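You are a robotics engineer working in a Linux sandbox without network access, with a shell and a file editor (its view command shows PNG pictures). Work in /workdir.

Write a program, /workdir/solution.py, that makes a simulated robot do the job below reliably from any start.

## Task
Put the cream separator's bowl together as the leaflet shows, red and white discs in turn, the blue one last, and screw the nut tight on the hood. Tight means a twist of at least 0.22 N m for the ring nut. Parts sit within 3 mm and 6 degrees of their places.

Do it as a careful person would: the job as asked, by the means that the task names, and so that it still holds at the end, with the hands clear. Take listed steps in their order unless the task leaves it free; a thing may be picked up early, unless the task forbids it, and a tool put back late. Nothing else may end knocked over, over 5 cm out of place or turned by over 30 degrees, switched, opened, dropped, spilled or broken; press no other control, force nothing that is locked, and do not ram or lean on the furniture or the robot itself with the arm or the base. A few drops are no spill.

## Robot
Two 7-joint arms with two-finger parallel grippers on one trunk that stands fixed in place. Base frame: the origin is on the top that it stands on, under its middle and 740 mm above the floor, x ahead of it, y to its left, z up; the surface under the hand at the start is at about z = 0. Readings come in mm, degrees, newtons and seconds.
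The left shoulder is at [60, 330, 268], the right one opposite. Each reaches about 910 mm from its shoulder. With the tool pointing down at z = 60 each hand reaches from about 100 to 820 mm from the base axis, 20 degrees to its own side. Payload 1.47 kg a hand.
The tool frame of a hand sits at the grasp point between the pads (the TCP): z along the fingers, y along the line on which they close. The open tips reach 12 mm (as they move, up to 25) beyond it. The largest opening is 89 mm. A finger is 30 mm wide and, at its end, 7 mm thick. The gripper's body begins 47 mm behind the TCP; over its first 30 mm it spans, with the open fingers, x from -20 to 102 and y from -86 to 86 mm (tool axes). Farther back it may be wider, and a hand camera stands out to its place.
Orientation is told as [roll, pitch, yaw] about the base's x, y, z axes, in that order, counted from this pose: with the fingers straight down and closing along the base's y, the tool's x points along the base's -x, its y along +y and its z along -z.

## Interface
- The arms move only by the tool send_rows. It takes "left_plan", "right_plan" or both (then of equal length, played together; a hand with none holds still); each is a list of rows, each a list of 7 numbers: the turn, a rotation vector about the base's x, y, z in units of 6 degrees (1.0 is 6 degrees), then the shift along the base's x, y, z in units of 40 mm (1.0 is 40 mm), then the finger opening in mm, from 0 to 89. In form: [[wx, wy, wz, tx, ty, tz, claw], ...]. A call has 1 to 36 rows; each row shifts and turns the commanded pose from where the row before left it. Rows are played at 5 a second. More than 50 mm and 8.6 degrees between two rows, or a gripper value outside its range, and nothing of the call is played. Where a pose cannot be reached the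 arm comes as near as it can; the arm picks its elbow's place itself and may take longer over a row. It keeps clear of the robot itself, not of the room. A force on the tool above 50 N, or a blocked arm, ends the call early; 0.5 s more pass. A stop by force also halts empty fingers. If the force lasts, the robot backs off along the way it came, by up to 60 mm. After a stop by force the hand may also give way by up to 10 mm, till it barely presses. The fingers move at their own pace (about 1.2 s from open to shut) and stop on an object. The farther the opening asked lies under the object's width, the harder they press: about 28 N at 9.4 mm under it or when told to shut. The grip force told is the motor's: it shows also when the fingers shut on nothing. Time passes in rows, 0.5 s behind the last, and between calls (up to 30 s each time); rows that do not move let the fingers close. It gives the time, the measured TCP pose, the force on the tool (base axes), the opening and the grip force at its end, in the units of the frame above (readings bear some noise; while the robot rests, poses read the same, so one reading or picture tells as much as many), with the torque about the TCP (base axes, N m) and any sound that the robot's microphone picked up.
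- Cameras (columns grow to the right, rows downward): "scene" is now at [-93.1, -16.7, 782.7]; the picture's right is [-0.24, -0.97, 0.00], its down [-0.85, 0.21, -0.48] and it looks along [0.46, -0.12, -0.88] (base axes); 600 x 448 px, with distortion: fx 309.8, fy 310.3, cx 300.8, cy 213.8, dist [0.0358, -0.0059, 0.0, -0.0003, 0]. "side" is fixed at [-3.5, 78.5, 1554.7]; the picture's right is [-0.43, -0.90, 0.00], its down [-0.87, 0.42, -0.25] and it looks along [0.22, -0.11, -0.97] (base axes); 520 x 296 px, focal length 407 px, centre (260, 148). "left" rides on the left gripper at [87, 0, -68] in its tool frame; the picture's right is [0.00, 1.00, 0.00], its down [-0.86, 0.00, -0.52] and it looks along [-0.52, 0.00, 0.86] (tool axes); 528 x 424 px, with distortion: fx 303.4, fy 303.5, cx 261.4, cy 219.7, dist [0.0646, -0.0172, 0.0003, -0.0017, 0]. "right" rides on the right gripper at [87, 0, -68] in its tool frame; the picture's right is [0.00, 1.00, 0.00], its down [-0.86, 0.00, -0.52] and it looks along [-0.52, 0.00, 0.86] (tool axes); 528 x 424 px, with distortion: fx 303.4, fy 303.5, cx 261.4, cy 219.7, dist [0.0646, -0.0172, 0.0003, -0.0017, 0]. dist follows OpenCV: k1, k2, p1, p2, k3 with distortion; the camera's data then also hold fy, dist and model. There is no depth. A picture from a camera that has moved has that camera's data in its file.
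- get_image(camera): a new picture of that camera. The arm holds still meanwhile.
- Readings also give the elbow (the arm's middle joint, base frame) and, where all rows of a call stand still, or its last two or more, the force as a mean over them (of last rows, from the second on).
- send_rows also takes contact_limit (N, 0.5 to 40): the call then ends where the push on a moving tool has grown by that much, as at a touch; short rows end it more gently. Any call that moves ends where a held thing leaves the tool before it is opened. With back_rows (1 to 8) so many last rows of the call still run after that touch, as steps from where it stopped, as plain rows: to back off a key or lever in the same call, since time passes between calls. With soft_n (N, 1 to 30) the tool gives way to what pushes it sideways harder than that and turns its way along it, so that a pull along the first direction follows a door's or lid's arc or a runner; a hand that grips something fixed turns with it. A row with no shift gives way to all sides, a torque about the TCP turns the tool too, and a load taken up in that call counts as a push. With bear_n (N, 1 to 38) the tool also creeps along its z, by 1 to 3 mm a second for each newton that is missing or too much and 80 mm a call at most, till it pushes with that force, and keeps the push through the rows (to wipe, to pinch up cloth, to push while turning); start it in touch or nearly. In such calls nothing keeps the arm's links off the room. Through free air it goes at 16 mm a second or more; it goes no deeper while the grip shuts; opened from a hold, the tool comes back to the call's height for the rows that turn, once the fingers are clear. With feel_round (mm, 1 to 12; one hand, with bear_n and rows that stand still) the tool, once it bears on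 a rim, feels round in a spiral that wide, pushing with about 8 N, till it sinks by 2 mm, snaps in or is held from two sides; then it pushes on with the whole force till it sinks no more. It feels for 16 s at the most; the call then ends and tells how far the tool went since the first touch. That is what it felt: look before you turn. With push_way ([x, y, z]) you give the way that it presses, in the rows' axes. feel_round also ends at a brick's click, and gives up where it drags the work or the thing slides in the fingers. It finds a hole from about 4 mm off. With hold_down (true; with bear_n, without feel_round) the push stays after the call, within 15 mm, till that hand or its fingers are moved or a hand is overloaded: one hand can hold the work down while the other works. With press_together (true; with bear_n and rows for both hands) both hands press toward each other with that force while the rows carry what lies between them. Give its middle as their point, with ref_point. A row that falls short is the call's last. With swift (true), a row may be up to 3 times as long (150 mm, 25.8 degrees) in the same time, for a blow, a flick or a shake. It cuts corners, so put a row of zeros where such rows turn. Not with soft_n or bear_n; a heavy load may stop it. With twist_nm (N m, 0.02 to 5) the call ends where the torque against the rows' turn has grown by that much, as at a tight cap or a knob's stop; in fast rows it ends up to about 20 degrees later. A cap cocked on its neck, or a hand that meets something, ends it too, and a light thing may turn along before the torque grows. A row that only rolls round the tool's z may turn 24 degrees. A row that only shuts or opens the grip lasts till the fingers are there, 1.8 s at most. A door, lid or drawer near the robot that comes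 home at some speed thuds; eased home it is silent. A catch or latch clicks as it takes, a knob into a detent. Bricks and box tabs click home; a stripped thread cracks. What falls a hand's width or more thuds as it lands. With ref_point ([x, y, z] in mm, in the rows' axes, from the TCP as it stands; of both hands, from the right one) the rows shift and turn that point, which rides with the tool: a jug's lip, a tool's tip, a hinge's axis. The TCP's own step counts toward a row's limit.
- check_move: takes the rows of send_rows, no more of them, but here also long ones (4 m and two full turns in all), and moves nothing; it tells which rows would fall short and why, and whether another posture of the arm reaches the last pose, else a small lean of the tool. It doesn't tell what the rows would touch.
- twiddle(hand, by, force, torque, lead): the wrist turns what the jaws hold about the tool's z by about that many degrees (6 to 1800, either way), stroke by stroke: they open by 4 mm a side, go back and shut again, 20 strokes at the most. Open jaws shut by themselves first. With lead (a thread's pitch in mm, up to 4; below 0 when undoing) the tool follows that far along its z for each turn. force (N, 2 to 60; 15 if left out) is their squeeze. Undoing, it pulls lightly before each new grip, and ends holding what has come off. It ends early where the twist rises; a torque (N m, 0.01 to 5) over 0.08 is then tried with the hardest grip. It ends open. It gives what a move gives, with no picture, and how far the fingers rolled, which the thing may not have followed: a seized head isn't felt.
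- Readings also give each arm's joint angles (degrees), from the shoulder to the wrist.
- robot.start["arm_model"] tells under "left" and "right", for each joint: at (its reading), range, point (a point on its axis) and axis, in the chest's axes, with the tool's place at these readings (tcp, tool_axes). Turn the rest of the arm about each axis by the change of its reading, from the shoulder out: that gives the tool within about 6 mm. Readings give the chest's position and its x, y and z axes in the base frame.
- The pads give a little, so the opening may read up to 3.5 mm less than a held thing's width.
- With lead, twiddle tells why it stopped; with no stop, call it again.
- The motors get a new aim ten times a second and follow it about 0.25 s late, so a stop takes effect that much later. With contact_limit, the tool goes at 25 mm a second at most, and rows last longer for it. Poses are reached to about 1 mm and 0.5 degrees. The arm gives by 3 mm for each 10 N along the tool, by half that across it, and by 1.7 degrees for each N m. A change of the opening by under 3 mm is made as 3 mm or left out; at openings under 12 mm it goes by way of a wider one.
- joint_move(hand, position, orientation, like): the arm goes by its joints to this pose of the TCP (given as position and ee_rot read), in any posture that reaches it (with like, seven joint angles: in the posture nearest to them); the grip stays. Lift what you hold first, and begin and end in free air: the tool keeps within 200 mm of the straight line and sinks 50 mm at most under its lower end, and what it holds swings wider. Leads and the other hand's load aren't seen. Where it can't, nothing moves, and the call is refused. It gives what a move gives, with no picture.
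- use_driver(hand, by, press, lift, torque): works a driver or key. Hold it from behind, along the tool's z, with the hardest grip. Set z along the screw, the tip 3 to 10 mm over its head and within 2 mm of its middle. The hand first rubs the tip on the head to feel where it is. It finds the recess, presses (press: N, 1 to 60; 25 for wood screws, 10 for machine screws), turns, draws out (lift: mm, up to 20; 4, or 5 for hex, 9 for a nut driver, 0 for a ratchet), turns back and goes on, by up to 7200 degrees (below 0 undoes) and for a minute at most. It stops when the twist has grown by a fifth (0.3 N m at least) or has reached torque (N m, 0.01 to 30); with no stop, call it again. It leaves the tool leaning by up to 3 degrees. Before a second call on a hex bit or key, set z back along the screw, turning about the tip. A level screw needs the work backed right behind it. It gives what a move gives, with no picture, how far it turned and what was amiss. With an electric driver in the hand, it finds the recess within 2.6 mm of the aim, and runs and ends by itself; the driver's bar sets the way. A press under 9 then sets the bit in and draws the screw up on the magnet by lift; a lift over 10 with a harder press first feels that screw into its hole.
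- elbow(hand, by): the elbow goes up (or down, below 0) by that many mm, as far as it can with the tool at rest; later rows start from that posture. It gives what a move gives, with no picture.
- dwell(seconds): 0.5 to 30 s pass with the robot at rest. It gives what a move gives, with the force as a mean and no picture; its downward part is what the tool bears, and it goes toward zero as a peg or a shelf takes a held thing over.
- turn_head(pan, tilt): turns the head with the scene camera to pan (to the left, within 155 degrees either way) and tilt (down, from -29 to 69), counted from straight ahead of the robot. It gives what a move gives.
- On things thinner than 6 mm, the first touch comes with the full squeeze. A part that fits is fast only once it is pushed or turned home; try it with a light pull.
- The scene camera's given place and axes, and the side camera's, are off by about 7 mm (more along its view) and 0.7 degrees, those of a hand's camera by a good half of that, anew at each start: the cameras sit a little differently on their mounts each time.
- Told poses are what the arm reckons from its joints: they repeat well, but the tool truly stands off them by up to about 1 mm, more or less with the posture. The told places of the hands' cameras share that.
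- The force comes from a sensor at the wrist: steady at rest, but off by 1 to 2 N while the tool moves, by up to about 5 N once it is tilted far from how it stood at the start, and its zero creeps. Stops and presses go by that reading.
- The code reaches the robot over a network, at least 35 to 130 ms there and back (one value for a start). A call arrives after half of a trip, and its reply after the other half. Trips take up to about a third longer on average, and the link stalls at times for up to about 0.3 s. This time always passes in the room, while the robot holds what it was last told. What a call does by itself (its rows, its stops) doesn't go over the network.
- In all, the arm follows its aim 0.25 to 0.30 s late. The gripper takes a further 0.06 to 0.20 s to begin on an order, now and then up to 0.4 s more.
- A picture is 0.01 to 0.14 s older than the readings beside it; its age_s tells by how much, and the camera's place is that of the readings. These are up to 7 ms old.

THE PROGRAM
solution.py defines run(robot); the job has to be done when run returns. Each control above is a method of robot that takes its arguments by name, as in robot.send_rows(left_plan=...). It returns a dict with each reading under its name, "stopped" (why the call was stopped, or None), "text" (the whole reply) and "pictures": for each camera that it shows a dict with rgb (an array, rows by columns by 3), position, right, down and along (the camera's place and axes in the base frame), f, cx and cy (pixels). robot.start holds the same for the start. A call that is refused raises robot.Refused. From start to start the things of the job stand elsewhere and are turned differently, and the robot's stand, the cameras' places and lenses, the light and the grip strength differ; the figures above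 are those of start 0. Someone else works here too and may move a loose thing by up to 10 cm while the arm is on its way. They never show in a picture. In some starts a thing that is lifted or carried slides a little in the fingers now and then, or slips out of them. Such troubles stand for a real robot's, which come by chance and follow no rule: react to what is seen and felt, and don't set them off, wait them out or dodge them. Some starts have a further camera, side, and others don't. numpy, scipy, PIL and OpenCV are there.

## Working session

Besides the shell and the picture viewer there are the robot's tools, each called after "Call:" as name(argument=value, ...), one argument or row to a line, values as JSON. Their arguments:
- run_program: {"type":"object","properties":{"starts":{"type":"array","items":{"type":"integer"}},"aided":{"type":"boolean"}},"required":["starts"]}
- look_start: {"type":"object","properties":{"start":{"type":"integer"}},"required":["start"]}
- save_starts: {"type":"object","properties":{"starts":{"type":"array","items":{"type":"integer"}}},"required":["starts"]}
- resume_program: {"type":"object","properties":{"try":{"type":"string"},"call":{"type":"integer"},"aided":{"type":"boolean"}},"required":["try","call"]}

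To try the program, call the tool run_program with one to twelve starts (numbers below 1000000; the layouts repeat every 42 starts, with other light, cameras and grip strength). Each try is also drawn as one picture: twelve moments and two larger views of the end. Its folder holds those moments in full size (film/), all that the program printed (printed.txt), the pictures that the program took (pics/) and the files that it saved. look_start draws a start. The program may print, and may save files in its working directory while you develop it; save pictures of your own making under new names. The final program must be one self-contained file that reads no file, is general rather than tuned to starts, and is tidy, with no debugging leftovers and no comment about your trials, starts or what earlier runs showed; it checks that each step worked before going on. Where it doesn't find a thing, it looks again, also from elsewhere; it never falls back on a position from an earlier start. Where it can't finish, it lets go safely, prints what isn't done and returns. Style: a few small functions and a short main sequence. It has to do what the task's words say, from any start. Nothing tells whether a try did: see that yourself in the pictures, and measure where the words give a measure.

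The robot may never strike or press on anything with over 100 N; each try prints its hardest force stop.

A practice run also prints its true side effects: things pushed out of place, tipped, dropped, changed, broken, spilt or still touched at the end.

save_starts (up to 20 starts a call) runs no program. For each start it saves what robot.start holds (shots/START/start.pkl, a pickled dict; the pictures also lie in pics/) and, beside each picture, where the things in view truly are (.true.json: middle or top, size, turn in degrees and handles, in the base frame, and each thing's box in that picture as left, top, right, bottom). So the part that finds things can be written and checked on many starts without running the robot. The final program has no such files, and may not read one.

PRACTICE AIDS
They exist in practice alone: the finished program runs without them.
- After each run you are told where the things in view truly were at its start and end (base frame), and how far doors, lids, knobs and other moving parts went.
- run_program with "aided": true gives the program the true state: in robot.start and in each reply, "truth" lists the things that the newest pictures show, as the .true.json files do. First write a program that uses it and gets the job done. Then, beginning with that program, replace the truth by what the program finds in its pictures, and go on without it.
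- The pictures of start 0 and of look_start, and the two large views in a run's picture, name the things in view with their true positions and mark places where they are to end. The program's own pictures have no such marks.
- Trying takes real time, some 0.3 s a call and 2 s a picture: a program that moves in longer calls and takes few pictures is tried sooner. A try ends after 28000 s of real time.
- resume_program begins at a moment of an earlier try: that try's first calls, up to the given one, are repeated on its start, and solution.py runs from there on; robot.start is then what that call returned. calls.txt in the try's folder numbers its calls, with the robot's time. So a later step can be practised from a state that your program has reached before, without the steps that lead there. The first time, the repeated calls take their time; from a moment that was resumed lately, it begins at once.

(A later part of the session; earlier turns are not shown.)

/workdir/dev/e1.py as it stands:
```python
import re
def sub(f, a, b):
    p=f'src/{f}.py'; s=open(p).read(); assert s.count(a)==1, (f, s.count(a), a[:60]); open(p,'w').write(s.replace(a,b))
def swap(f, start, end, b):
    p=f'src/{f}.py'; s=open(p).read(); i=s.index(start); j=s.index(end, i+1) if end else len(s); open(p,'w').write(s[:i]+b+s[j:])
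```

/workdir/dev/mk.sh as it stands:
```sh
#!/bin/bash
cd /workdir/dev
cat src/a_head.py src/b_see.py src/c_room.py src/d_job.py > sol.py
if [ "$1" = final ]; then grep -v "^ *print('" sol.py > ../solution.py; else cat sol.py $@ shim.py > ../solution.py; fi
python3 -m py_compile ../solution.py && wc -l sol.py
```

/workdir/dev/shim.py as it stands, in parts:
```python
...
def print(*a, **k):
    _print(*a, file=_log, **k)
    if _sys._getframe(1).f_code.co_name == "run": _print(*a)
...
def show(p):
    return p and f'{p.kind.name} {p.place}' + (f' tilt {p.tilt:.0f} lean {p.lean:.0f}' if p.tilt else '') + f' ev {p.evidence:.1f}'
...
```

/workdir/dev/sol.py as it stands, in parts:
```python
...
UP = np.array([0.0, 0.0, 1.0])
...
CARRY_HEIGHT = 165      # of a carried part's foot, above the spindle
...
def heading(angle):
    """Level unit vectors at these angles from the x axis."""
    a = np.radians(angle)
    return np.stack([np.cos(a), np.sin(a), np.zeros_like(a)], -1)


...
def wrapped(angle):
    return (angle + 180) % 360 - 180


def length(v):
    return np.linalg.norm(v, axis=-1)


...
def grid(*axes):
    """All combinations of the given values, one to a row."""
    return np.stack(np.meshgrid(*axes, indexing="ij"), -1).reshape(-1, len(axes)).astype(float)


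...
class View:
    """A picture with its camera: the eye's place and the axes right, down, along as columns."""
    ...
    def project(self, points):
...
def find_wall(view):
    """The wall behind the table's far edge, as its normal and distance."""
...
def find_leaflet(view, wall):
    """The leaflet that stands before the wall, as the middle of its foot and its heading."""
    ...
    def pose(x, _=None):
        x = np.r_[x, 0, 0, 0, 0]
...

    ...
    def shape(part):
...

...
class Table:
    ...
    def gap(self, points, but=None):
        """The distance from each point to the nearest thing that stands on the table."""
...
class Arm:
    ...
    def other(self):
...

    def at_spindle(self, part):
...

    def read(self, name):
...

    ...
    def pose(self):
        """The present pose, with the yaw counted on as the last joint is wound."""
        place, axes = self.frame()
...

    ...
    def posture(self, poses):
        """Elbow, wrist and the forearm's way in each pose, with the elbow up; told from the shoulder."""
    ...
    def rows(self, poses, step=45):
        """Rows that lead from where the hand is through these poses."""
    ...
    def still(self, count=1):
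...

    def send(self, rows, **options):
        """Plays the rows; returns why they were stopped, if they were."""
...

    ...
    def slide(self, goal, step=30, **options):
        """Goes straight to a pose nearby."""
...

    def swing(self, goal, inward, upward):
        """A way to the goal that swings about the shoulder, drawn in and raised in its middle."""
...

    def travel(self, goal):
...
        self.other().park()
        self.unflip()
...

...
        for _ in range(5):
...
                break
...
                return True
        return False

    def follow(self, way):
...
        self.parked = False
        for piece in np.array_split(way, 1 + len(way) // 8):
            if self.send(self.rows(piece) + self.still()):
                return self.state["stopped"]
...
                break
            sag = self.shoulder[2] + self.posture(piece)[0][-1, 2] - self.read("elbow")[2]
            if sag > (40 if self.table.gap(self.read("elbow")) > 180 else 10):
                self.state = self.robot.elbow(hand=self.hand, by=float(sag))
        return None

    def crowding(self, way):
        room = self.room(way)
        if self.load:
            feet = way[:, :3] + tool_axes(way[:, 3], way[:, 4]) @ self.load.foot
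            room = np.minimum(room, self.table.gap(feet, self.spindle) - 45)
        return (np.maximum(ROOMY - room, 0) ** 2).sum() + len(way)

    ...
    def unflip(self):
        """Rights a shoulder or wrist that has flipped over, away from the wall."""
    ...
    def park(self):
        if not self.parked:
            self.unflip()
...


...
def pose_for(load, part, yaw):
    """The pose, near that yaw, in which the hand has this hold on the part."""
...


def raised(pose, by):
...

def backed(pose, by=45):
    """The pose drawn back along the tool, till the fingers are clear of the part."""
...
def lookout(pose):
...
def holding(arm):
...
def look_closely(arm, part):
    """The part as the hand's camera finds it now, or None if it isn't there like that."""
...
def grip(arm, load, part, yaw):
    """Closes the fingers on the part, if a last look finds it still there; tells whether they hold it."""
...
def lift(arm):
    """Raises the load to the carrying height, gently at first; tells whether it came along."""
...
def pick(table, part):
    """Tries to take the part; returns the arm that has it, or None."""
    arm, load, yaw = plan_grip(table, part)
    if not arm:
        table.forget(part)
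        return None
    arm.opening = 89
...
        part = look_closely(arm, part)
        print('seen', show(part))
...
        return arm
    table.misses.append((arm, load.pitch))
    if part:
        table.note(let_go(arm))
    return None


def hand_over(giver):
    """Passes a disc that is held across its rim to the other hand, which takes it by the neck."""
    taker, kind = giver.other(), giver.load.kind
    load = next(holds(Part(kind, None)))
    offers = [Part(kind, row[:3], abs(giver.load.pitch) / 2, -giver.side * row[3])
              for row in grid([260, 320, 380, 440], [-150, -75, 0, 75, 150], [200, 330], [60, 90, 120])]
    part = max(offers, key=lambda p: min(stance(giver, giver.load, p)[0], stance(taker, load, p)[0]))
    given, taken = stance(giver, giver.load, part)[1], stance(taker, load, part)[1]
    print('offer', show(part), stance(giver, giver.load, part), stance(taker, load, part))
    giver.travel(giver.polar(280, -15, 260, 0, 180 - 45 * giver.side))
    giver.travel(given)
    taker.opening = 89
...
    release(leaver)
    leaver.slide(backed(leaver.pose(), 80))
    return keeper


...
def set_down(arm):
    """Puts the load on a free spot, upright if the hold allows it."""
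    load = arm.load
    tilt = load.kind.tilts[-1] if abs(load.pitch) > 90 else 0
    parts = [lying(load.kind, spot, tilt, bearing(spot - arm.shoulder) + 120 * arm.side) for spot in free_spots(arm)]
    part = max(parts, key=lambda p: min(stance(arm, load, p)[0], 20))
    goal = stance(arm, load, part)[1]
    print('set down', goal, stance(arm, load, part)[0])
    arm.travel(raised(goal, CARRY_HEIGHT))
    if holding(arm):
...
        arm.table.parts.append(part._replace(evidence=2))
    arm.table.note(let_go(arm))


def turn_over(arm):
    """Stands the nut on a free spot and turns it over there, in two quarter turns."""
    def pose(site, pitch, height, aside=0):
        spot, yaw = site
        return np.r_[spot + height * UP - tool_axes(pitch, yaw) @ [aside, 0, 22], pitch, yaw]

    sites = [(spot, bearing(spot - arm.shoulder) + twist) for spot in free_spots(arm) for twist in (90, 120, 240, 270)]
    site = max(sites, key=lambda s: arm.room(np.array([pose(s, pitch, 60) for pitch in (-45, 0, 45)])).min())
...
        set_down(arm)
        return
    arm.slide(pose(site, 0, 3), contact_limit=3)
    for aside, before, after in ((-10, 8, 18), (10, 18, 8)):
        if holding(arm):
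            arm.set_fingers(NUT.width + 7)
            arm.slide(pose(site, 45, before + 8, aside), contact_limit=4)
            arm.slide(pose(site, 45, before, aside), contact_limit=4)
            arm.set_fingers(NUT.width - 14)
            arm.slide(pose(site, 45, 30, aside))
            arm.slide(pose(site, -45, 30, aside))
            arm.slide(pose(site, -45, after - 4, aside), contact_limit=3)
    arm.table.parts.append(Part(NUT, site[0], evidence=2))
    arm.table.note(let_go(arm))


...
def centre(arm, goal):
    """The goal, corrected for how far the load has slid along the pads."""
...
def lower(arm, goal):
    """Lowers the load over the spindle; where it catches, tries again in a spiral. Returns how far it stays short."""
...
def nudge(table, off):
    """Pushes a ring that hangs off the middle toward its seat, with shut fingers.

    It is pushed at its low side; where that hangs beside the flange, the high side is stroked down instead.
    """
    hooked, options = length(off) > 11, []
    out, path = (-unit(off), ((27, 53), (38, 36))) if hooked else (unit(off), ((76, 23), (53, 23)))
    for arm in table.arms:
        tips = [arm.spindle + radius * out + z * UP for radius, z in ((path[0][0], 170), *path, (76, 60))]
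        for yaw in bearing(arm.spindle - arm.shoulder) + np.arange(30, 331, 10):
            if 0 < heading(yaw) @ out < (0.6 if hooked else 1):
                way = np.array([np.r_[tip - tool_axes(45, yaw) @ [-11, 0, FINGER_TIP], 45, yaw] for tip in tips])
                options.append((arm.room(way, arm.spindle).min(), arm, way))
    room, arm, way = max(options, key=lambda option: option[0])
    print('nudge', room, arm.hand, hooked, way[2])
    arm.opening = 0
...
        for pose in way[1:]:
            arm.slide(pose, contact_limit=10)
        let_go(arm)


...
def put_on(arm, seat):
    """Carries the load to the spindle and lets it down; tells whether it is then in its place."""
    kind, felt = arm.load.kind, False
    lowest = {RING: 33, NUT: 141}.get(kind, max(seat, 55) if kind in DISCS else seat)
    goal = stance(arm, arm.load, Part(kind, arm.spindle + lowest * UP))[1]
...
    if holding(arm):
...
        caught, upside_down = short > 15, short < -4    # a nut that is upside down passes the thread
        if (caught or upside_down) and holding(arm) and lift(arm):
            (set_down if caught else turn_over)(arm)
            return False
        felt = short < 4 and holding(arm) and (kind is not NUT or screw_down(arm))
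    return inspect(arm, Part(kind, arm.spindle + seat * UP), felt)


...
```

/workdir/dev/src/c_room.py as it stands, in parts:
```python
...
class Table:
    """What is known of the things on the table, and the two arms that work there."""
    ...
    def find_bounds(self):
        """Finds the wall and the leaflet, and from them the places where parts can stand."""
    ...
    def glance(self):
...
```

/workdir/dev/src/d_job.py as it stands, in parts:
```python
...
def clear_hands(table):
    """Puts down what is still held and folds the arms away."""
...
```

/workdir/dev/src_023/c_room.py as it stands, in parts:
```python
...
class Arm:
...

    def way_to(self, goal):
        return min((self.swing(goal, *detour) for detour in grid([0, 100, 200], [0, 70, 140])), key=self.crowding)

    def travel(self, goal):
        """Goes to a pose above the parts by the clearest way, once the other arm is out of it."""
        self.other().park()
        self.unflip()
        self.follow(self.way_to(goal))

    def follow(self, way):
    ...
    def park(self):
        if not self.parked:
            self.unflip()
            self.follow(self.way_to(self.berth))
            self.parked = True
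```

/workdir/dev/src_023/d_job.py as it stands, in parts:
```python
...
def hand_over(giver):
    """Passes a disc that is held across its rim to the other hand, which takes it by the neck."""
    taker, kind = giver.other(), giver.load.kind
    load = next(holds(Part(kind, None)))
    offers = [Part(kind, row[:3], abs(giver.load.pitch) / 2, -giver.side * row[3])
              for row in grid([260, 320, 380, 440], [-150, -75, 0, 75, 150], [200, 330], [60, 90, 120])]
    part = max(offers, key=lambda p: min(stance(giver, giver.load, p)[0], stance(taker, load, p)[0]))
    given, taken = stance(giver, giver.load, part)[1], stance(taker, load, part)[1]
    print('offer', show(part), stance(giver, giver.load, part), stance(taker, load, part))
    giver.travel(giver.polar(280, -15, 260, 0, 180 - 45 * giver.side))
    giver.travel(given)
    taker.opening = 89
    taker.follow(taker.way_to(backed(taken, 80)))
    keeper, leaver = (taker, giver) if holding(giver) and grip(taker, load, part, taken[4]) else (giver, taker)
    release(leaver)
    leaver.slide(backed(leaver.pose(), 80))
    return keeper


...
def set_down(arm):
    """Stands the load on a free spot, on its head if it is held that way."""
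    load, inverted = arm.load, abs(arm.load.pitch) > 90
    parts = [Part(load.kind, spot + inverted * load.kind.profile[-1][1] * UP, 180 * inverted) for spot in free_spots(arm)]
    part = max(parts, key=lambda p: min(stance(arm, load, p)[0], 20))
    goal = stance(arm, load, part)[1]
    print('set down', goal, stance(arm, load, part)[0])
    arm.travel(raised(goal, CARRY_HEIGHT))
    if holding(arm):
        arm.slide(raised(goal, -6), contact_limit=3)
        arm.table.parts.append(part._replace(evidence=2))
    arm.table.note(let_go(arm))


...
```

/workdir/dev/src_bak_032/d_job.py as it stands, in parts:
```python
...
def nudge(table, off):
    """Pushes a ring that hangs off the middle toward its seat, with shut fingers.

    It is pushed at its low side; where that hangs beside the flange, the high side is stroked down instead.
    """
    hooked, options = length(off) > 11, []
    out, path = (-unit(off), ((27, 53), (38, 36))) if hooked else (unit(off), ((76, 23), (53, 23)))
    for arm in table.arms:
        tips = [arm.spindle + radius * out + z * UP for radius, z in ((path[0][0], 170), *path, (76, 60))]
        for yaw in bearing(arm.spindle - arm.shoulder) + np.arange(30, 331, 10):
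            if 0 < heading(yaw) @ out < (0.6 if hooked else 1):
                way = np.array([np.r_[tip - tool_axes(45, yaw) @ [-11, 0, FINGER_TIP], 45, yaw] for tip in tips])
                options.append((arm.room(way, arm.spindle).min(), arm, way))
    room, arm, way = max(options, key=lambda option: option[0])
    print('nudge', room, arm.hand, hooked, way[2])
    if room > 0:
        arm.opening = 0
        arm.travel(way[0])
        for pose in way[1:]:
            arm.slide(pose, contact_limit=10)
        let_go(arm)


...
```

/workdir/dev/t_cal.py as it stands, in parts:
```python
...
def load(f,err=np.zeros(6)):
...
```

```bash
cd /workdir/dev && cp -r src src_bak_032 && cat > ed.py <<'EOF'
from e1 import *
swap('c_room', '    def way_to(self, goal):', '    def crowding(self, way):', '''    def travel(self, goal):
        """Goes to a pose above the parts, once the other arm is out of the way; tells whether it got there."""
        self.other().park()
        self.unflip()
        return self.reach(goal)

    def reach(self, goal):
        """Takes the clearest way to the goal; where the arm is held back on it, goes on by another."""
        detours = grid([0, 100, 200], [0, 70, 140]).tolist()
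        for _ in range(5):
            detours.sort(key=lambda detour: self.crowding(self.swing(goal, *detour)))
            if self.follow(self.swing(goal, *detours.pop(0))):
                break
            off = self.pose() - goal
            if length(off[:3]) < 20 and length(wrapped(off[3:])) < 10:
                return True
        return False

    def follow(self, way):
        """Follows a way and keeps the elbow up, where the clearances expect it; returns what stopped it, if any."""
        self.parked = False
        for piece in np.array_split(way, 1 + len(way) // 8):
            if self.send(self.rows(piece) + self.still()):
                return self.state["stopped"]
            if length(self.read("position") - piece[-1, :3]) > 50:
                break
            sag = self.shoulder[2] + self.posture(piece)[0][-1, 2] - self.read("elbow")[2]
            if sag > (40 if self.table.gap(self.read("elbow")) > 180 else 10):
                self.state = self.robot.elbow(hand=self.hand, by=float(sag))
        return None

''')
sub('c_room', '''                    self.follow(self.way_to(goal))
''', '''                    self.reach(goal)
''')
sub('c_room', '''            self.follow(self.way_to(self.berth))
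            self.parked = True''', '''            self.parked = self.reach(self.berth)''')
sub('d_job', '''    taker.follow(taker.way_to(backed(taken, 80)))
    keeper, leaver = (taker, giver) if holding(giver) and grip(taker, load, part, taken[4]) else (giver, taker)
''', '''    passed = taker.reach(backed(taken, 80)) and holding(giver) and grip(taker, load, part, taken[4])
    keeper, leaver = (taker, giver) if passed else (giver, taker)
''')
sub('d_job', '''    arm.travel(lookout(pose_for(load, part, yaw)))
    if not arm.at_spindle(part):
        part = look_closely(arm, part)
        print('seen', show(part))
    if part and grip(arm, load, part, yaw) and lift(arm):''', '''    arrived = arm.travel(lookout(pose_for(load, part, yaw)))
    if arrived and not arm.at_spindle(part):
        part = look_closely(arm, part)
        print('seen', show(part))
    if arrived and part and grip(arm, load, part, yaw) and lift(arm):''')
sub('d_job', '''        arm.slide(raised(goal, -6), contact_limit=3)
''', '''        arm.slide(raised(arm.pose(), goal[2] - 6 - arm.pose()[2]), contact_limit=3)
''')
sub('d_job', '''    arm.travel(pose(site, 0, CARRY_HEIGHT))
''', '''    if not arm.travel(pose(site, 0, CARRY_HEIGHT)):
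        set_down(arm)
        return
''')
sub('d_job', '''    if room > 0:
        arm.opening = 0
        arm.travel(way[0])
''', '''    arm.opening = 0
    if room > 0 and arm.travel(way[0]):
''')
sub('d_job', '''    arm.travel(raised(goal, CARRY_HEIGHT - lowest))
    if holding(arm):
        short = lower(arm, centre(arm, goal))
''', '''    arrived = arm.travel(raised(goal, CARRY_HEIGHT - lowest))
    if holding(arm):
        short = lower(arm, centre(arm, goal)) if arrived else np.inf
''')
EOF
python3 ed.py && ./mk.sh && grep -n "way_to" sol.py; cd ../runs; grep -h "follow" 03*/log.txt 028*/log.txt | grep -iE "left the tool|stop|slid|slip" | sed -E 's/ F \[[^]]*\]//; s/ J \[[^]]*\] E \[[^]]*\]//' | cut -c1-260 | head -30
```

```text
1064 sol.py
[173] put_on>travel>follow t299 l [432.6 144.5 210.8] [ -0.3  -0.2 153.7] w 18.1 heard: thud | stopped in row 4 (left hand): the held thing left the tool
[318] put_on>travel>follow t559 r [ 258.5 -249.2  214.7] [   0.4  -27.4 -177. ] w 18.1 heard: thud | stopped in row 4 (right hand): the held thing left the tool
[323] set_down>travel>follow t569 r [ 319.6 -300.7  266.4] [   0.   -14.9 -173.5] w 21.6 heard: thud | stopped in row 5 (right hand): the held thing left the tool
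```

Call:
run_program(
  starts=[431,434,424,26],
  aided=true,
)

```text
start 431: the program ran to its end; ended at 793 s after 362 calls; force stops 0; side effects: none; picture: runs/032_start431/film.png
truly, at the start (base frame, mm): sealing ring middle [102.0, -171.0, 4.0], turned 167.0 degrees; disc carrier middle [397.0, -43.0, 42.0], turned 111.0 degrees; ribbed disc middle [107.0, 145.0, 13.0], turned 71.0 degrees; smooth disc middle [233.0, -289.0, 13.0], turned 70.0 degrees; ribbed disc middle [508.0, -510.0, 13.0], turned -118.0 degrees; smooth disc middle [276.0, -34.0, 13.0], turned -177.0 degrees; ribbed disc middle [423.0, 270.0, 13.0], turned -75.0 degrees; smooth disc middle [355.0, -609.0, 13.0], turned 15.0 degrees; cream disc middle [318.0, 75.0, 18.0], turned 115.0 degrees; bowl hood middle [405.0, -223.0, 52.0], turned -5.0 degrees; ring nut middle [185.0, -433.0, 8.0], turned 110.0 degrees; separator leaflet middle [575.0, -40.0, 133.0], turned -91.0 degrees
truly, at the end (base frame, mm): sealing ring middle [280.0, -150.0, 24.0], turned -139.0 degrees; disc carrier middle [280.0, -150.0, 76.0], turned 110.0 degrees; ribbed disc middle [280.0, -150.0, 87.0], turned 80.0 degrees; smooth disc middle [280.0, -150.0, 95.0], turned 127.0 degrees; ribbed disc middle [280.0, -150.0, 71.0], turned -57.0 degrees; smooth disc middle [280.0, -150.0, 79.0], turned 168.0 degrees; ribbed disc middle [280.0, -150.0, 55.0], turned -138.0 degrees; smooth disc middle [279.0, -150.0, 63.0], turned 99.0 degrees; cream disc middle [280.0, -150.0, 107.0], turned 95.0 degrees; bowl hood middle [279.0, -150.0, 80.0], turned 17.0 degrees; ring nut middle [280.0, -150.0, 140.0], turned 99.0 degrees

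start 434: the program ran to its end; ended at 819 s after 377 calls; force stops 0; side effects: none; picture: runs/032_start434/film.png
truly, at the start (base frame, mm): sealing ring middle [279.0, -296.0, 4.0], turned 24.0 degrees; disc carrier middle [470.0, -141.0, 42.0], turned -101.0 degrees; ribbed disc middle [201.0, 128.0, 13.0], turned 1.0 degrees; smooth disc middle [429.0, -312.0, 13.0], turned 130.0 degrees; ribbed disc middle [445.0, -510.0, 13.0], turned -66.0 degrees; smooth disc middle [284.0, -121.0, 13.0], turned 38.0 degrees; ribbed disc middle [7.0, 157.0, 13.0], turned -37.0 degrees; smooth disc middle [745.0, -439.0, 13.0], turned -27.0 degrees; cream disc middle [106.0, -92.0, 18.0], turned -170.0 degrees; bowl hood middle [571.0, -345.0, 52.0], turned -66.0 degrees; ring nut middle [352.0, -35.0, 8.0], turned 131.0 degrees; separator leaflet middle [579.0, 17.0, 133.0], turned -51.0 degrees
truly, at the end (base frame, mm): sealing ring middle [375.0, -191.0, 24.0], turned 114.0 degrees; disc carrier middle [374.0, -191.0, 76.0], turned -114.0 degrees; ribbed disc middle [375.0, -191.0, 71.0], turned -51.0 degrees; smooth disc middle [375.0, -190.0, 79.0], turned -139.0 degrees; ribbed disc middle [374.0, -191.0, 55.0], turned -15.0 degrees; smooth disc middle [375.0, -191.0, 63.0], turned 70.0 degrees; ribbed disc middle [374.0, -190.0, 87.0], turned 162.0 degrees; smooth disc middle [375.0, -191.0, 95.0], turned 6.0 degrees; cream disc middle [374.0, -191.0, 107.0], turned -146.0 degrees; bowl hood middle [375.0, -191.0, 80.0], turned -40.0 degrees; ring nut middle [375.0, -191.0, 140.0], turned 20.0 degrees

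start 424: the program ran to its end; ended at 758 s after 354 calls; force stops 0; side effects: none; picture: runs/032_start424/film.png
truly, at the start (base frame, mm): sealing ring middle [140.0, -230.0, 4.0], turned 27.0 degrees; disc carrier middle [428.0, -79.0, 42.0], turned -167.0 degrees; ribbed disc middle [198.0, -19.0, 13.0], turned 136.0 degrees; smooth disc middle [449.0, -356.0, 13.0], turned -48.0 degrees; ribbed disc middle [695.0, -243.0, 13.0], turned 13.0 degrees; smooth disc middle [102.0, -76.0, 13.0], turned -41.0 degrees; ribbed disc middle [56.0, 106.0, 13.0], turned -61.0 degrees; smooth disc middle [781.0, -446.0, 13.0], turned -116.0 degrees; cream disc middle [247.0, 172.0, 18.0], turned 0.0 degrees; bowl hood middle [551.0, -208.0, 52.0], turned 25.0 degrees; ring nut middle [372.0, -316.0, 8.0], turned 68.0 degrees; separator leaflet middle [571.0, 43.0, 133.0], turned -49.0 degrees
truly, at the end (base frame, mm): sealing ring middle [375.0, -191.0, 24.0], turned 161.0 degrees; disc carrier middle [375.0, -191.0, 76.0], turned -175.0 degrees; ribbed disc middle [374.0, -190.0, 71.0], turned 94.0 degrees; smooth disc middle [375.0, -190.0, 63.0], turned -8.0 degrees; ribbed disc middle [374.0, -191.0, 55.0], turned 80.0 degrees; smooth disc middle [375.0, -191.0, 79.0], turned -8.0 degrees; ribbed disc middle [375.0, -191.0, 87.0], turned -28.0 degrees; smooth disc middle [375.0, -190.0, 95.0], turned -83.0 degrees; cream disc middle [375.0, -190.0, 107.0], turned -76.0 degrees; bowl hood middle [375.0, -190.0, 80.0], turned 35.0 degrees; ring nut middle [375.0, -191.0, 140.0], turned 40.0 degrees

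start 26: the program ran to its end; ended at 747 s after 353 calls; force stops 0; side effects: none; picture: runs/032_start26/film.png
truly, at the start (base frame, mm): sealing ring middle [296.0, -95.0, 4.0], turned 129.0 degrees; disc carrier middle [374.0, 49.0, 42.0], turned -79.0 degrees; ribbed disc middle [504.0, 139.0, 13.0], turned 15.0 degrees; smooth disc middle [242.0, -402.0, 13.0], turned 132.0 degrees; ribbed disc middle [394.0, -502.0, 13.0], turned -91.0 degrees; smooth disc middle [452.0, -145.0, 13.0], turned 86.0 degrees; ribbed disc middle [385.0, 225.0, 13.0], turned -145.0 degrees; smooth disc middle [346.0, -628.0, 13.0], turned -59.0 degrees; cream disc middle [244.0, 146.0, 18.0], turned -65.0 degrees; bowl hood middle [180.0, -624.0, 52.0], turned 2.0 degrees; ring nut middle [484.0, -250.0, 8.0], turned -86.0 degrees; separator leaflet middle [654.0, -211.0, 133.0], turned -92.0 degrees
truly, at the end (base frame, mm): sealing ring middle [330.0, -201.0, 24.0], turned -151.0 degrees; disc carrier middle [330.0, -200.0, 76.0], turned -97.0 degrees; ribbed disc middle [331.0, -200.0, 71.0], turned -25.0 degrees; smooth disc middle [330.0, -200.0, 79.0], turned 179.0 degrees; ribbed disc middle [330.0, -201.0, 55.0], turned -38.0 degrees; smooth disc middle [330.0, -201.0, 63.0], turned 81.0 degrees; ribbed disc middle [331.0, -200.0, 87.0], turned 170.0 degrees; smooth disc middle [331.0, -200.0, 95.0], turned 32.0 degrees; cream disc middle [331.0, -200.0, 107.0], turned -84.0 degrees; bowl hood middle [330.0, -201.0, 80.0], turned 96.0 degrees; ring nut middle [330.0, -200.0, 140.0], turned 165.0 degrees
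```

```bash
cd /workdir/dev && N=14 W=220 ./sm $(cd ../runs; ls -d 032_*); echo; cd ../runs; grep -H "thud" 028*/log.txt 031*/log.txt 032*/log.txt | sed -E 's/ F \[[^]]*\]//; s/ J \[[^]]*\] E \[[^]]*\]//; s/\/log.txt//' | cut -c1-220
```

```text
== 032_start26: 12 plans, 0 unflips, lowers 1 1 1 1 1 1 1 1 1 1 1, torque 1/4
[248] pick>lift>slide t426 r [345.1 -628.1 163.1] [0.1 0.2 133.8] w 18.5 STOP the held thing left the tool
== 032_start424: 12 plans, 1 unflips, lowers 1 1 1 1 1 1 1 1 1 1 1, torque 1/4
[80] pick>lift>slide t137 l [135.5 -187.8 141.1] [0.2 45.1 18.8] w 6.4 row 6 (row 6: the arm would meet the other arm; short by 13.0 mm and 0.0 degrees)
== 032_start431: 12 plans, 1 unflips, lowers 1 1 1 1 1 1 1 1 1 1 1, torque 1/4
set down [260.2 -9.5 32.4 -27. 238.] 31.24756815135555
== 032_start434: 12 plans, 1 unflips, lowers 1 1 1 1 1 1 1 1 1 1 1, torque 1/4
last look disc carrier [471.9 -140.3 0.] ev -inf
[268] travel>reach>follow t488 l [46.5 226.4 272.7] [0.1 -27.6 43.9] w 30.7 row 7 (row 7: the arm would meet the robot's body; short by 16.0 mm and 7.0 degrees)

031_start431:[173] put_on>travel>follow t299 l [432.6 144.5 210.8] [ -0.3  -0.2 153.7] w 18.1 heard: thud | stopped in row 4 (left hand): the held thing left the tool
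031_start431:[318] put_on>travel>follow t559 r [ 258.5 -249.2  214.7] [   0.4  -27.4 -177. ] w 18.1 heard: thud | stopped in row 4 (right hand): the held thing left the tool
031_start431:[402] let_go>release>set_fingers t658 l [ 194.7 -133.7  242.1] [ 0.2  0.1 28.2] w 48.0 heard: thud
031_start442:[323] set_down>travel>follow t569 r [ 319.6 -300.7  266.4] [   0.   -14.9 -173.5] w 21.6 heard: thud | stopped in row 5 (right hand): the held thing left the tool
```

```bash
cd /workdir/dev && ls x_*.py | tail -5; cat > x_reach.py <<'EOF'


def run(robot):
    table = Table(robot)
    table.find_bounds()
    table.glance()
    left, right = table.arms
    left.spindle = right.spindle = np.array([280., -150, 0])
    right.state = robot.elbow(hand="right", by=5.0)
    for a, b in (((180.5, -137, 212, 0, 4.5), (280, -150, 211, 0, 130)),
                 ((170, -150, 222, 0, -20), (280, -150, 211, 0, 130)),
                 ((160, -160, 222, 0, -30), (200, -170, 211, 0, 130)),
                 ((160, -160, 222, 0, -30), (150, -200, 230, 0, 60))):
        print('GO a', left.travel(np.array(a, float)))
        print('GO b', left.travel(np.array(b, float)))
    clear_hands(table)
EOF
./mk.sh x_reach.py
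```

```text
x_drop.py
x_flip.py
x_jm.py
x_nut.py
x_ring.py
1064 sol.py
```

Call:
run_program(
  starts=[431],
  aided=true,
)

```text
start 431: the program ran to its end; ended at 103 s after 57 calls; force stops 0; side effects: none; picture: runs/033_start431/film.png
truly, at the start (base frame, mm): sealing ring middle [102.0, -171.0, 4.0], turned 167.0 degrees; disc carrier middle [397.0, -43.0, 42.0], turned 111.0 degrees; ribbed disc middle [107.0, 145.0, 13.0], turned 71.0 degrees; smooth disc middle [233.0, -289.0, 13.0], turned 70.0 degrees; ribbed disc middle [508.0, -510.0, 13.0], turned -118.0 degrees; smooth disc middle [276.0, -34.0, 13.0], turned -177.0 degrees; ribbed disc middle [423.0, 270.0, 13.0], turned -75.0 degrees; smooth disc middle [355.0, -609.0, 13.0], turned 15.0 degrees; cream disc middle [318.0, 75.0, 18.0], turned 115.0 degrees; bowl hood middle [405.0, -223.0, 52.0], turned -5.0 degrees; ring nut middle [185.0, -433.0, 8.0], turned 110.0 degrees; separator leaflet middle [575.0, -40.0, 133.0], turned -91.0 degrees
truly, at the end (base frame, mm): sealing ring middle [102.0, -171.0, 4.0], turned 167.0 degrees; disc carrier middle [397.0, -43.0, 42.0], turned 111.0 degrees; ribbed disc middle [107.0, 145.0, 13.0], turned 71.0 degrees; smooth disc middle [233.0, -289.0, 13.0], turned 70.0 degrees; ribbed disc middle [508.0, -510.0, 13.0], turned -118.0 degrees; smooth disc middle [276.0, -34.0, 13.0], turned -177.0 degrees; ribbed disc middle [423.0, 270.0, 13.0], turned -75.0 degrees; smooth disc middle [355.0, -609.0, 13.0], turned 15.0 degrees; cream disc middle [318.0, 75.0, 18.0], turned 115.0 degrees; bowl hood middle [405.0, -223.0, 52.0], turned -5.0 degrees; ring nut middle [185.0, -433.0, 8.0], turned 110.0 degrees
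GO a True
GO b True
GO a True
GO b True
GO a False
GO b True
GO a False
GO b False
```

```bash
cd /workdir/runs && cat 033_start431/log.txt | sed -E 's/ F \[[^]]*\]//; s/ E \[[^]]*\]//; s/(left|right) hand out of reach, approached as far as the arm can: //' | cut -c1-220 | tail -70
```

```text
[1] find_bounds>head_view p001 
[2] park>reach>follow t4 l [499.8 241.7 359.9] [ 0.   0.2 47.9] w 88.8 J [  12   -5    0  101    0   84 -121] 
[3] park>reach>follow t6 l [432.4 432.7 356.5] [ 0.1  0.  95.8] w 88.8 J [ -2 -18 -11 114  -3  84 -96] 
[4] park>reach>follow t8 l [299.2 546.3 353. ] [ -0.1  -0.3 144.1] w 88.8 J [-18 -32 -17 124  -9  87 -68] 
[5] park>reach>follow t10 l [174.5 575.3 350.8] [  -0.1    0.1 -175.1] w 88.8 J [-35 -44 -19 131 -13  91 -44] 
[6] park>reach>follow t12 r [ 365.9 -462.8  332.2] [-0.3  0.  47. ] w 88.8 J [-51 -31  21 126  10  83  99] 
[7] park>reach>follow t14 r [ 301.5 -524.1  338.6] [ 0.2 -0.1 94.1] w 88.8 J [-43 -33   3 128   2  84  45] 
[8] park>reach>follow t16 r [ 238.5 -557.6  343.9] [ -0.1   0.1 134.9] w 88.8 J [-37 -38 -10 130  -6  87   0] 
[9] park>reach>follow t18 r [ 174.4 -575.3  350.5] [  0.2   0.2 174.9] w 88.8 J [-29 -45 -22 131 -16  92 -40] 
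[10] glance>head_view p002 
[11] _run_module_as_main>_run_code t22 r [ 174.7 -574.9  350.2] [  0.2   0.2 174.9] w 88.8 J [-29 -45 -22 131 -16  92 -40] 
[12] travel>reach>follow t24 l [350.9 480.5 313.4] [  0.2   0.  136.9] w 88.8 J [-12 -30 -12 130  -6  80 -64] 
[13] travel>reach>follow t26 l [437.6 262.2 276.6] [-0.1  0.  88.5] w 88.8 J [  9 -18   1 127   0  71 -82] 
[14] travel>reach>follow t28 l [360.1   9.5 240.2] [-0.2  0.1 41. ] w 88.8 J [ 28  -7  18 122   2  64 -94] 
[15] travel>reach>follow t30 l [ 181.  -136.7  211.8] [0.2 0.2 4.6] w 88.8 J [ 42   4  34 116  -2  61 -98] 
GO a True
[16] travel>reach>follow t33 l [ 212.6 -143.2  281.9] [ 0.   0.1 46.3] w 88.8 J [ 42   4  31 104  -2  72 -60] 
[17] travel>reach>follow t35 l [ 246.1 -148.3  281.2] [ 0.1  0.1 88.1] w 88.8 J [ 42   8  28 100  -4  73 -20] 
[18] travel>reach>follow t37 l [ 280.  -150.1  210.9] [  0.   -0.2 130.1] w 88.8 J [ 44  13  24 105  -6  64  20] 
GO b True
[19] travel>reach>follow t39 l [ 239.5 -152.2  285.6] [-0.2  0.2 75.6] w 88.8 J [ 42   8  30  99  -4  74 -32] 
[20] travel>reach>follow t41 l [ 203.9 -152.9  288.5] [ 0.2 -0.4 28. ] w 88.8 J [ 40   6  35 101  -4  74 -76] 
[21] travel>reach>follow t43 l [ 172.2 -150.9  227.2] [  0.    0.1 -16.5] w 88.8 J [  40    6   38  111   -4   64 -117] row 7 (row 7: the arm would meet the other arm; short by 7.0 mm and 3.0 degrees)
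GO a True
[22] travel>reach>follow t46 l [ 208.3 -152.5  291.8] [-0.1  0.4 32. ] w 88.8 J [ 40   6  35 101  -3  74 -73] 
[23] travel>reach>follow t48 l [ 242.8 -153.3  287.1] [ 0.2 -0.2 81.2] w 88.8 J [ 41   9  31  98  -5  75 -26] 
[24] travel>reach>follow t50 l [ 279.5 -150.4  210.3] [ -0.3  -0.1 130.1] w 88.8 J [ 43  13  25 105  -6  64  20] 
GO b True
[25] travel>reach>follow t52 l [ 237.4 -156.6  354.7] [ 0.   0.1 74.4] w 88.8 J [ 41  10  32  86  -5  86 -32] 
[26] travel>reach>follow t55 l [ 196.6 -160.4  357.8] [ 0.  -0.2 18.7] w 88.8 J [ 40   8  38  88  -5  86 -83] 
[27] travel>reach>follow t56 l [ 167.1 -160.4  259.5] [  0.2   0.2 -19.2] w 88.8 J [  38    7   42  105   -5   70 -118] row 6 (row 6: the arm would meet the other arm; short by 14.0 mm and 4.0 degrees)
[28] travel>reach>follow t57 l [ 167.7 -160.1  258.4] [  0.2   0.2 -19.6] w 88.8 J [  38    7   41  106   -5   70 -118] row 1 (row 1: the arm would meet the other arm; short by 18.0 mm and 5.0 degrees)
[29] travel>reach>follow t59 l [ 161.3 -159.8  283.7] [  0.1  -0.3 -27.9] w 88.8 J [  38    6   42  103   -4   73 -126] row 4 (row 4: the arm would meet the other arm; short by 28.0 mm and 1.0 degrees)
[30] travel>reach>follow t60 l [ 151.8 -118.7  228.9] [ -0.2   0.  -29.6] w 88.8 J [  36   -3   42  119    2   63 -133] row 5 (row 5: the arm would meet the other arm; short by 4.0 mm and 0.0 degrees)
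[31] travel>reach>follow t62 l [ 151.8 -119.4  248.4] [  0.    0.4 -30.2] w 88.8 J [  36   -4   42  116    3   67 -134] row 6 (row 6: the arm would meet the other arm; short by 12.0 mm and 0.0 degrees)
GO a False
[32] travel>reach>follow t65 l [ 167.1 -137.8  306.2] [-0.3  0.  25.7] w 88.8 J [ 34   0  43 104   0  76 -77] 
[33] travel>reach>follow t67 l [ 184.9 -155.   291.8] [ 0.4  0.2 81.3] w 88.8 J [ 36   6  41 101  -3  74 -21] 
[34] travel>reach>follow t69 l [ 193.9 -165.1  245.1] [ -0.4  -0.2 113.2] w 88.8 J [ 39  10  39 105  -7  68  13] row 5 (row 5: the arm would meet the other arm; short by 6.0 mm and 3.0 degrees)
[35] travel>reach>follow t70 l [ 194.1 -164.8  245. ] [ -0.2  -0.2 113.1] w 88.8 J [ 39  10  39 105  -7  68  13] row 1 (row 1: the arm would meet the other arm; short by 12.0 mm and 6.0 degrees)
[36] travel>reach>follow t72 l [ 194.9 -153.   212.9] [ -0.1   0.2 129.3] w 88.8 J [ 36   9  41 111  -7  62  29] row 7 (row 7: the arm would meet the other arm; short by 18.0 mm and 1.0 degrees)
GO b True
[37] travel>reach>follow t74 l [ 183.3 -155.3  285.3] [ 0.1  0.1 73.9] w 88.8 J [ 33   6  45 102  -4  73 -27] 
[38] travel>reach>follow t76 l [ 175.8 -156.6  287.6] [ 0.1  0.2 43.1] w 88.8 J [ 32   6  47 102  -4  74 -57] row 5 (row 5: the arm would meet the other arm; short by 1.0 mm and 4.0 degrees)
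[39] travel>reach>follow t76 l [ 175.9 -156.6  287.7] [ 0.   0.2 43.2] w 88.8 J [ 32   6  47 102  -4  74 -57] row 1 (row 1: the arm would meet the other arm; short by 2.0 mm and 8.0 degrees)
[40] travel>reach>follow t77 l [ 175.8 -156.6  287.7] [ 0.   0.2 43.2] w 88.8 J [ 32   6  47 102  -4  74 -57] row 1 (row 1: the arm would meet the other arm; short by 6.0 mm and 7.0 degrees)
[41] travel>reach>follow t78 l [ 175.8 -156.6  287.7] [ 0.   0.2 43.2] w 88.8 J [ 32   6  47 102  -4  74 -57] row 1 (row 1: the arm would meet the other arm; short by 7.0 mm and 8.0 degrees)
[42] travel>reach>follow t80 l [145.8 -61.5 252.2] [ 0.  -0.1  3.2] w 88.8 J [  36  -18   38  127   12   68 -109] 
[43] travel>reach>follow t82 l [ 154.  -121.8  228.4] [ -0.2   0.1 -22.7] w 88.8 J [  38   -2   40  119    2   63 -126] row 5 (row 5: the arm would meet the other arm; short by 37.0 mm and 7.0 degrees)
[44] travel>reach>follow t84 l [ 157.6 -141.7  364.9] [  0.3   0.  -26.5] w 88.8 J [  39    2   40   93   -1   86 -127] 
[45] travel>reach>follow t85 l [ 158.8 -155.6  287.9] [ -0.3   0.1 -29.4] w 88.8 J [  39    4   40  103   -2   73 -129] row 3 (row 3: the arm would meet the other arm; short by 28.0 mm and 0.0 degrees)
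[46] travel>reach>follow t86 l [ 151.6 -121.6  255.2] [  0.3   0.2 -30.1] w 88.8 J [  38   -3   40  115    2   68 -133] row 6 (row 6: the arm would meet the other arm; short by 11.0 mm and 0.0 degrees)
GO a False
[47] travel>reach>follow t88 l [ 151.9 -159.6  313. ] [-0.1 -0.2 13.5] w 88.8 J [ 39   5  42  99  -4  78 -84] row 7 (row 7: the arm would meet the other arm; short by 5.0 mm and 5.0 degrees)
[48] travel>reach>follow t89 l [ 151.9 -159.4  313. ] [-0.1 -0.2 13.5] w 88.8 J [ 39   5  42  99  -3  78 -85] row 1 (row 1: the arm would meet the other arm; short by 5.0 mm and 6.0 degrees)
[49] travel>reach>follow t91 l [133.8 -85.4 262.1] [ 0.1  0.  41.8] w 88.8 J [ 32 -14  43 122  11  69 -67] 
[50] travel>reach>follow t92 l [ 134.4 -100.3  250.1] [ 0.1  0.  49.1] w 88.8 J [ 31 -10  46 121   8  67 -57] row 2 (row 2: the arm would meet the other arm; short by 28.0 mm and 3.0 degrees)
[51] travel>reach>follow t93 l [ 134.5 -100.   250.1] [ 0.1  0.  49.1] w 88.8 J [ 31 -10  46 121   8  67 -57] row 1 (row 1: the arm would meet the other arm; short by 34.0 mm and 4.0 degrees)
[52] travel>reach>follow t94 l [ 134.9 -102.4  259.9] [ 0.   0.  49.1] w 88.8 J [ 31 -10  46 119   8  68 -57] row 1 (row 1: the arm would meet the other arm; short by 26.0 mm and 1.0 degrees)
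[53] travel>reach>follow t96 l [129.  -75.3 308.3] [-0.1 -0.1 57.2] w 88.8 J [ 31 -19  43 117  13  77 -54] 
[54] travel>reach>follow t96 l [ 134.7 -108.7  287.3] [-0.2  0.  58.3] w 88.8 J [ 29 -10  48 114   8  72 -48] row 2 (row 2: the arm would meet the other arm; short by 35.0 mm and 1.0 degrees)
GO b False
[55] park>reach>follow t99 l [276.6 118.6 302.9] [ 0.4  0.1 89.5] w 88.8 J [ 17 -37  20 135  12  81 -59] 
[56] park>reach>follow t101 l [292.4 370.2 326.5] [ -0.4   0.1 136.8] w 88.8 J [ -6 -49  -2 140  -2  89 -51] 
[57] park>reach>follow t103 l [174.4 574.4 349.9] [   0.3   -0.2 -175. ] w 88.8 J [-29 -45 -22 130 -16  92 -40] 
```

```bash
cd /workdir/dev && ./mk.sh && cat > t_leaf.py <<'EOF'
import glob, pickle
from sol import *
tiles=[]
for d in sorted(glob.glob('../runs/031_*')):
    v=View(pickle.load(open(d+'/p001_scene.pkl','rb'))['pictures']['scene'])
    foot,ang=find_leaflet(v,find_wall(v))
    rise,across=0.49*heading(ang)+0.872*UP, heading(ang+90)
    a,b=np.meshgrid(np.linspace(215,-215,300),np.linspace(310,-5,220))
    pts=foot+a[...,None]*across+b[...,None]*rise
    bestv=None
    for f in sorted(glob.glob(d+'/p0[012]*.pkl')):
        pic=list(pickle.load(open(f,'rb'))['pictures'].values())[0]
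        w=View(pic); uv=w.project(pts); h,wd=pic['rgb'].shape[:2]
        ins=((uv[...,0]>0)&(uv[...,0]<wd)&(uv[...,1]>0)&(uv[...,1]<h)).mean()
        area=cv2.contourArea(np.float32([uv[0,0],uv[0,-1],uv[-1,-1],uv[-1,0]]))
        sc=area*(ins>0.97)
        if bestv is None or sc>bestv[0]: bestv=(sc,cv2.remap(pic['rgb'],np.float32(uv),None,cv2.INTER_CUBIC))
    tiles.append(bestv[1])
im=np.vstack([np.hstack(tiles[i:i+4]) for i in (0,4,8)])
cv2.imwrite('leaflets.png',im[...,::-1])
EOF
python3 t_leaf.py
```

```text
1064 sol.py
```

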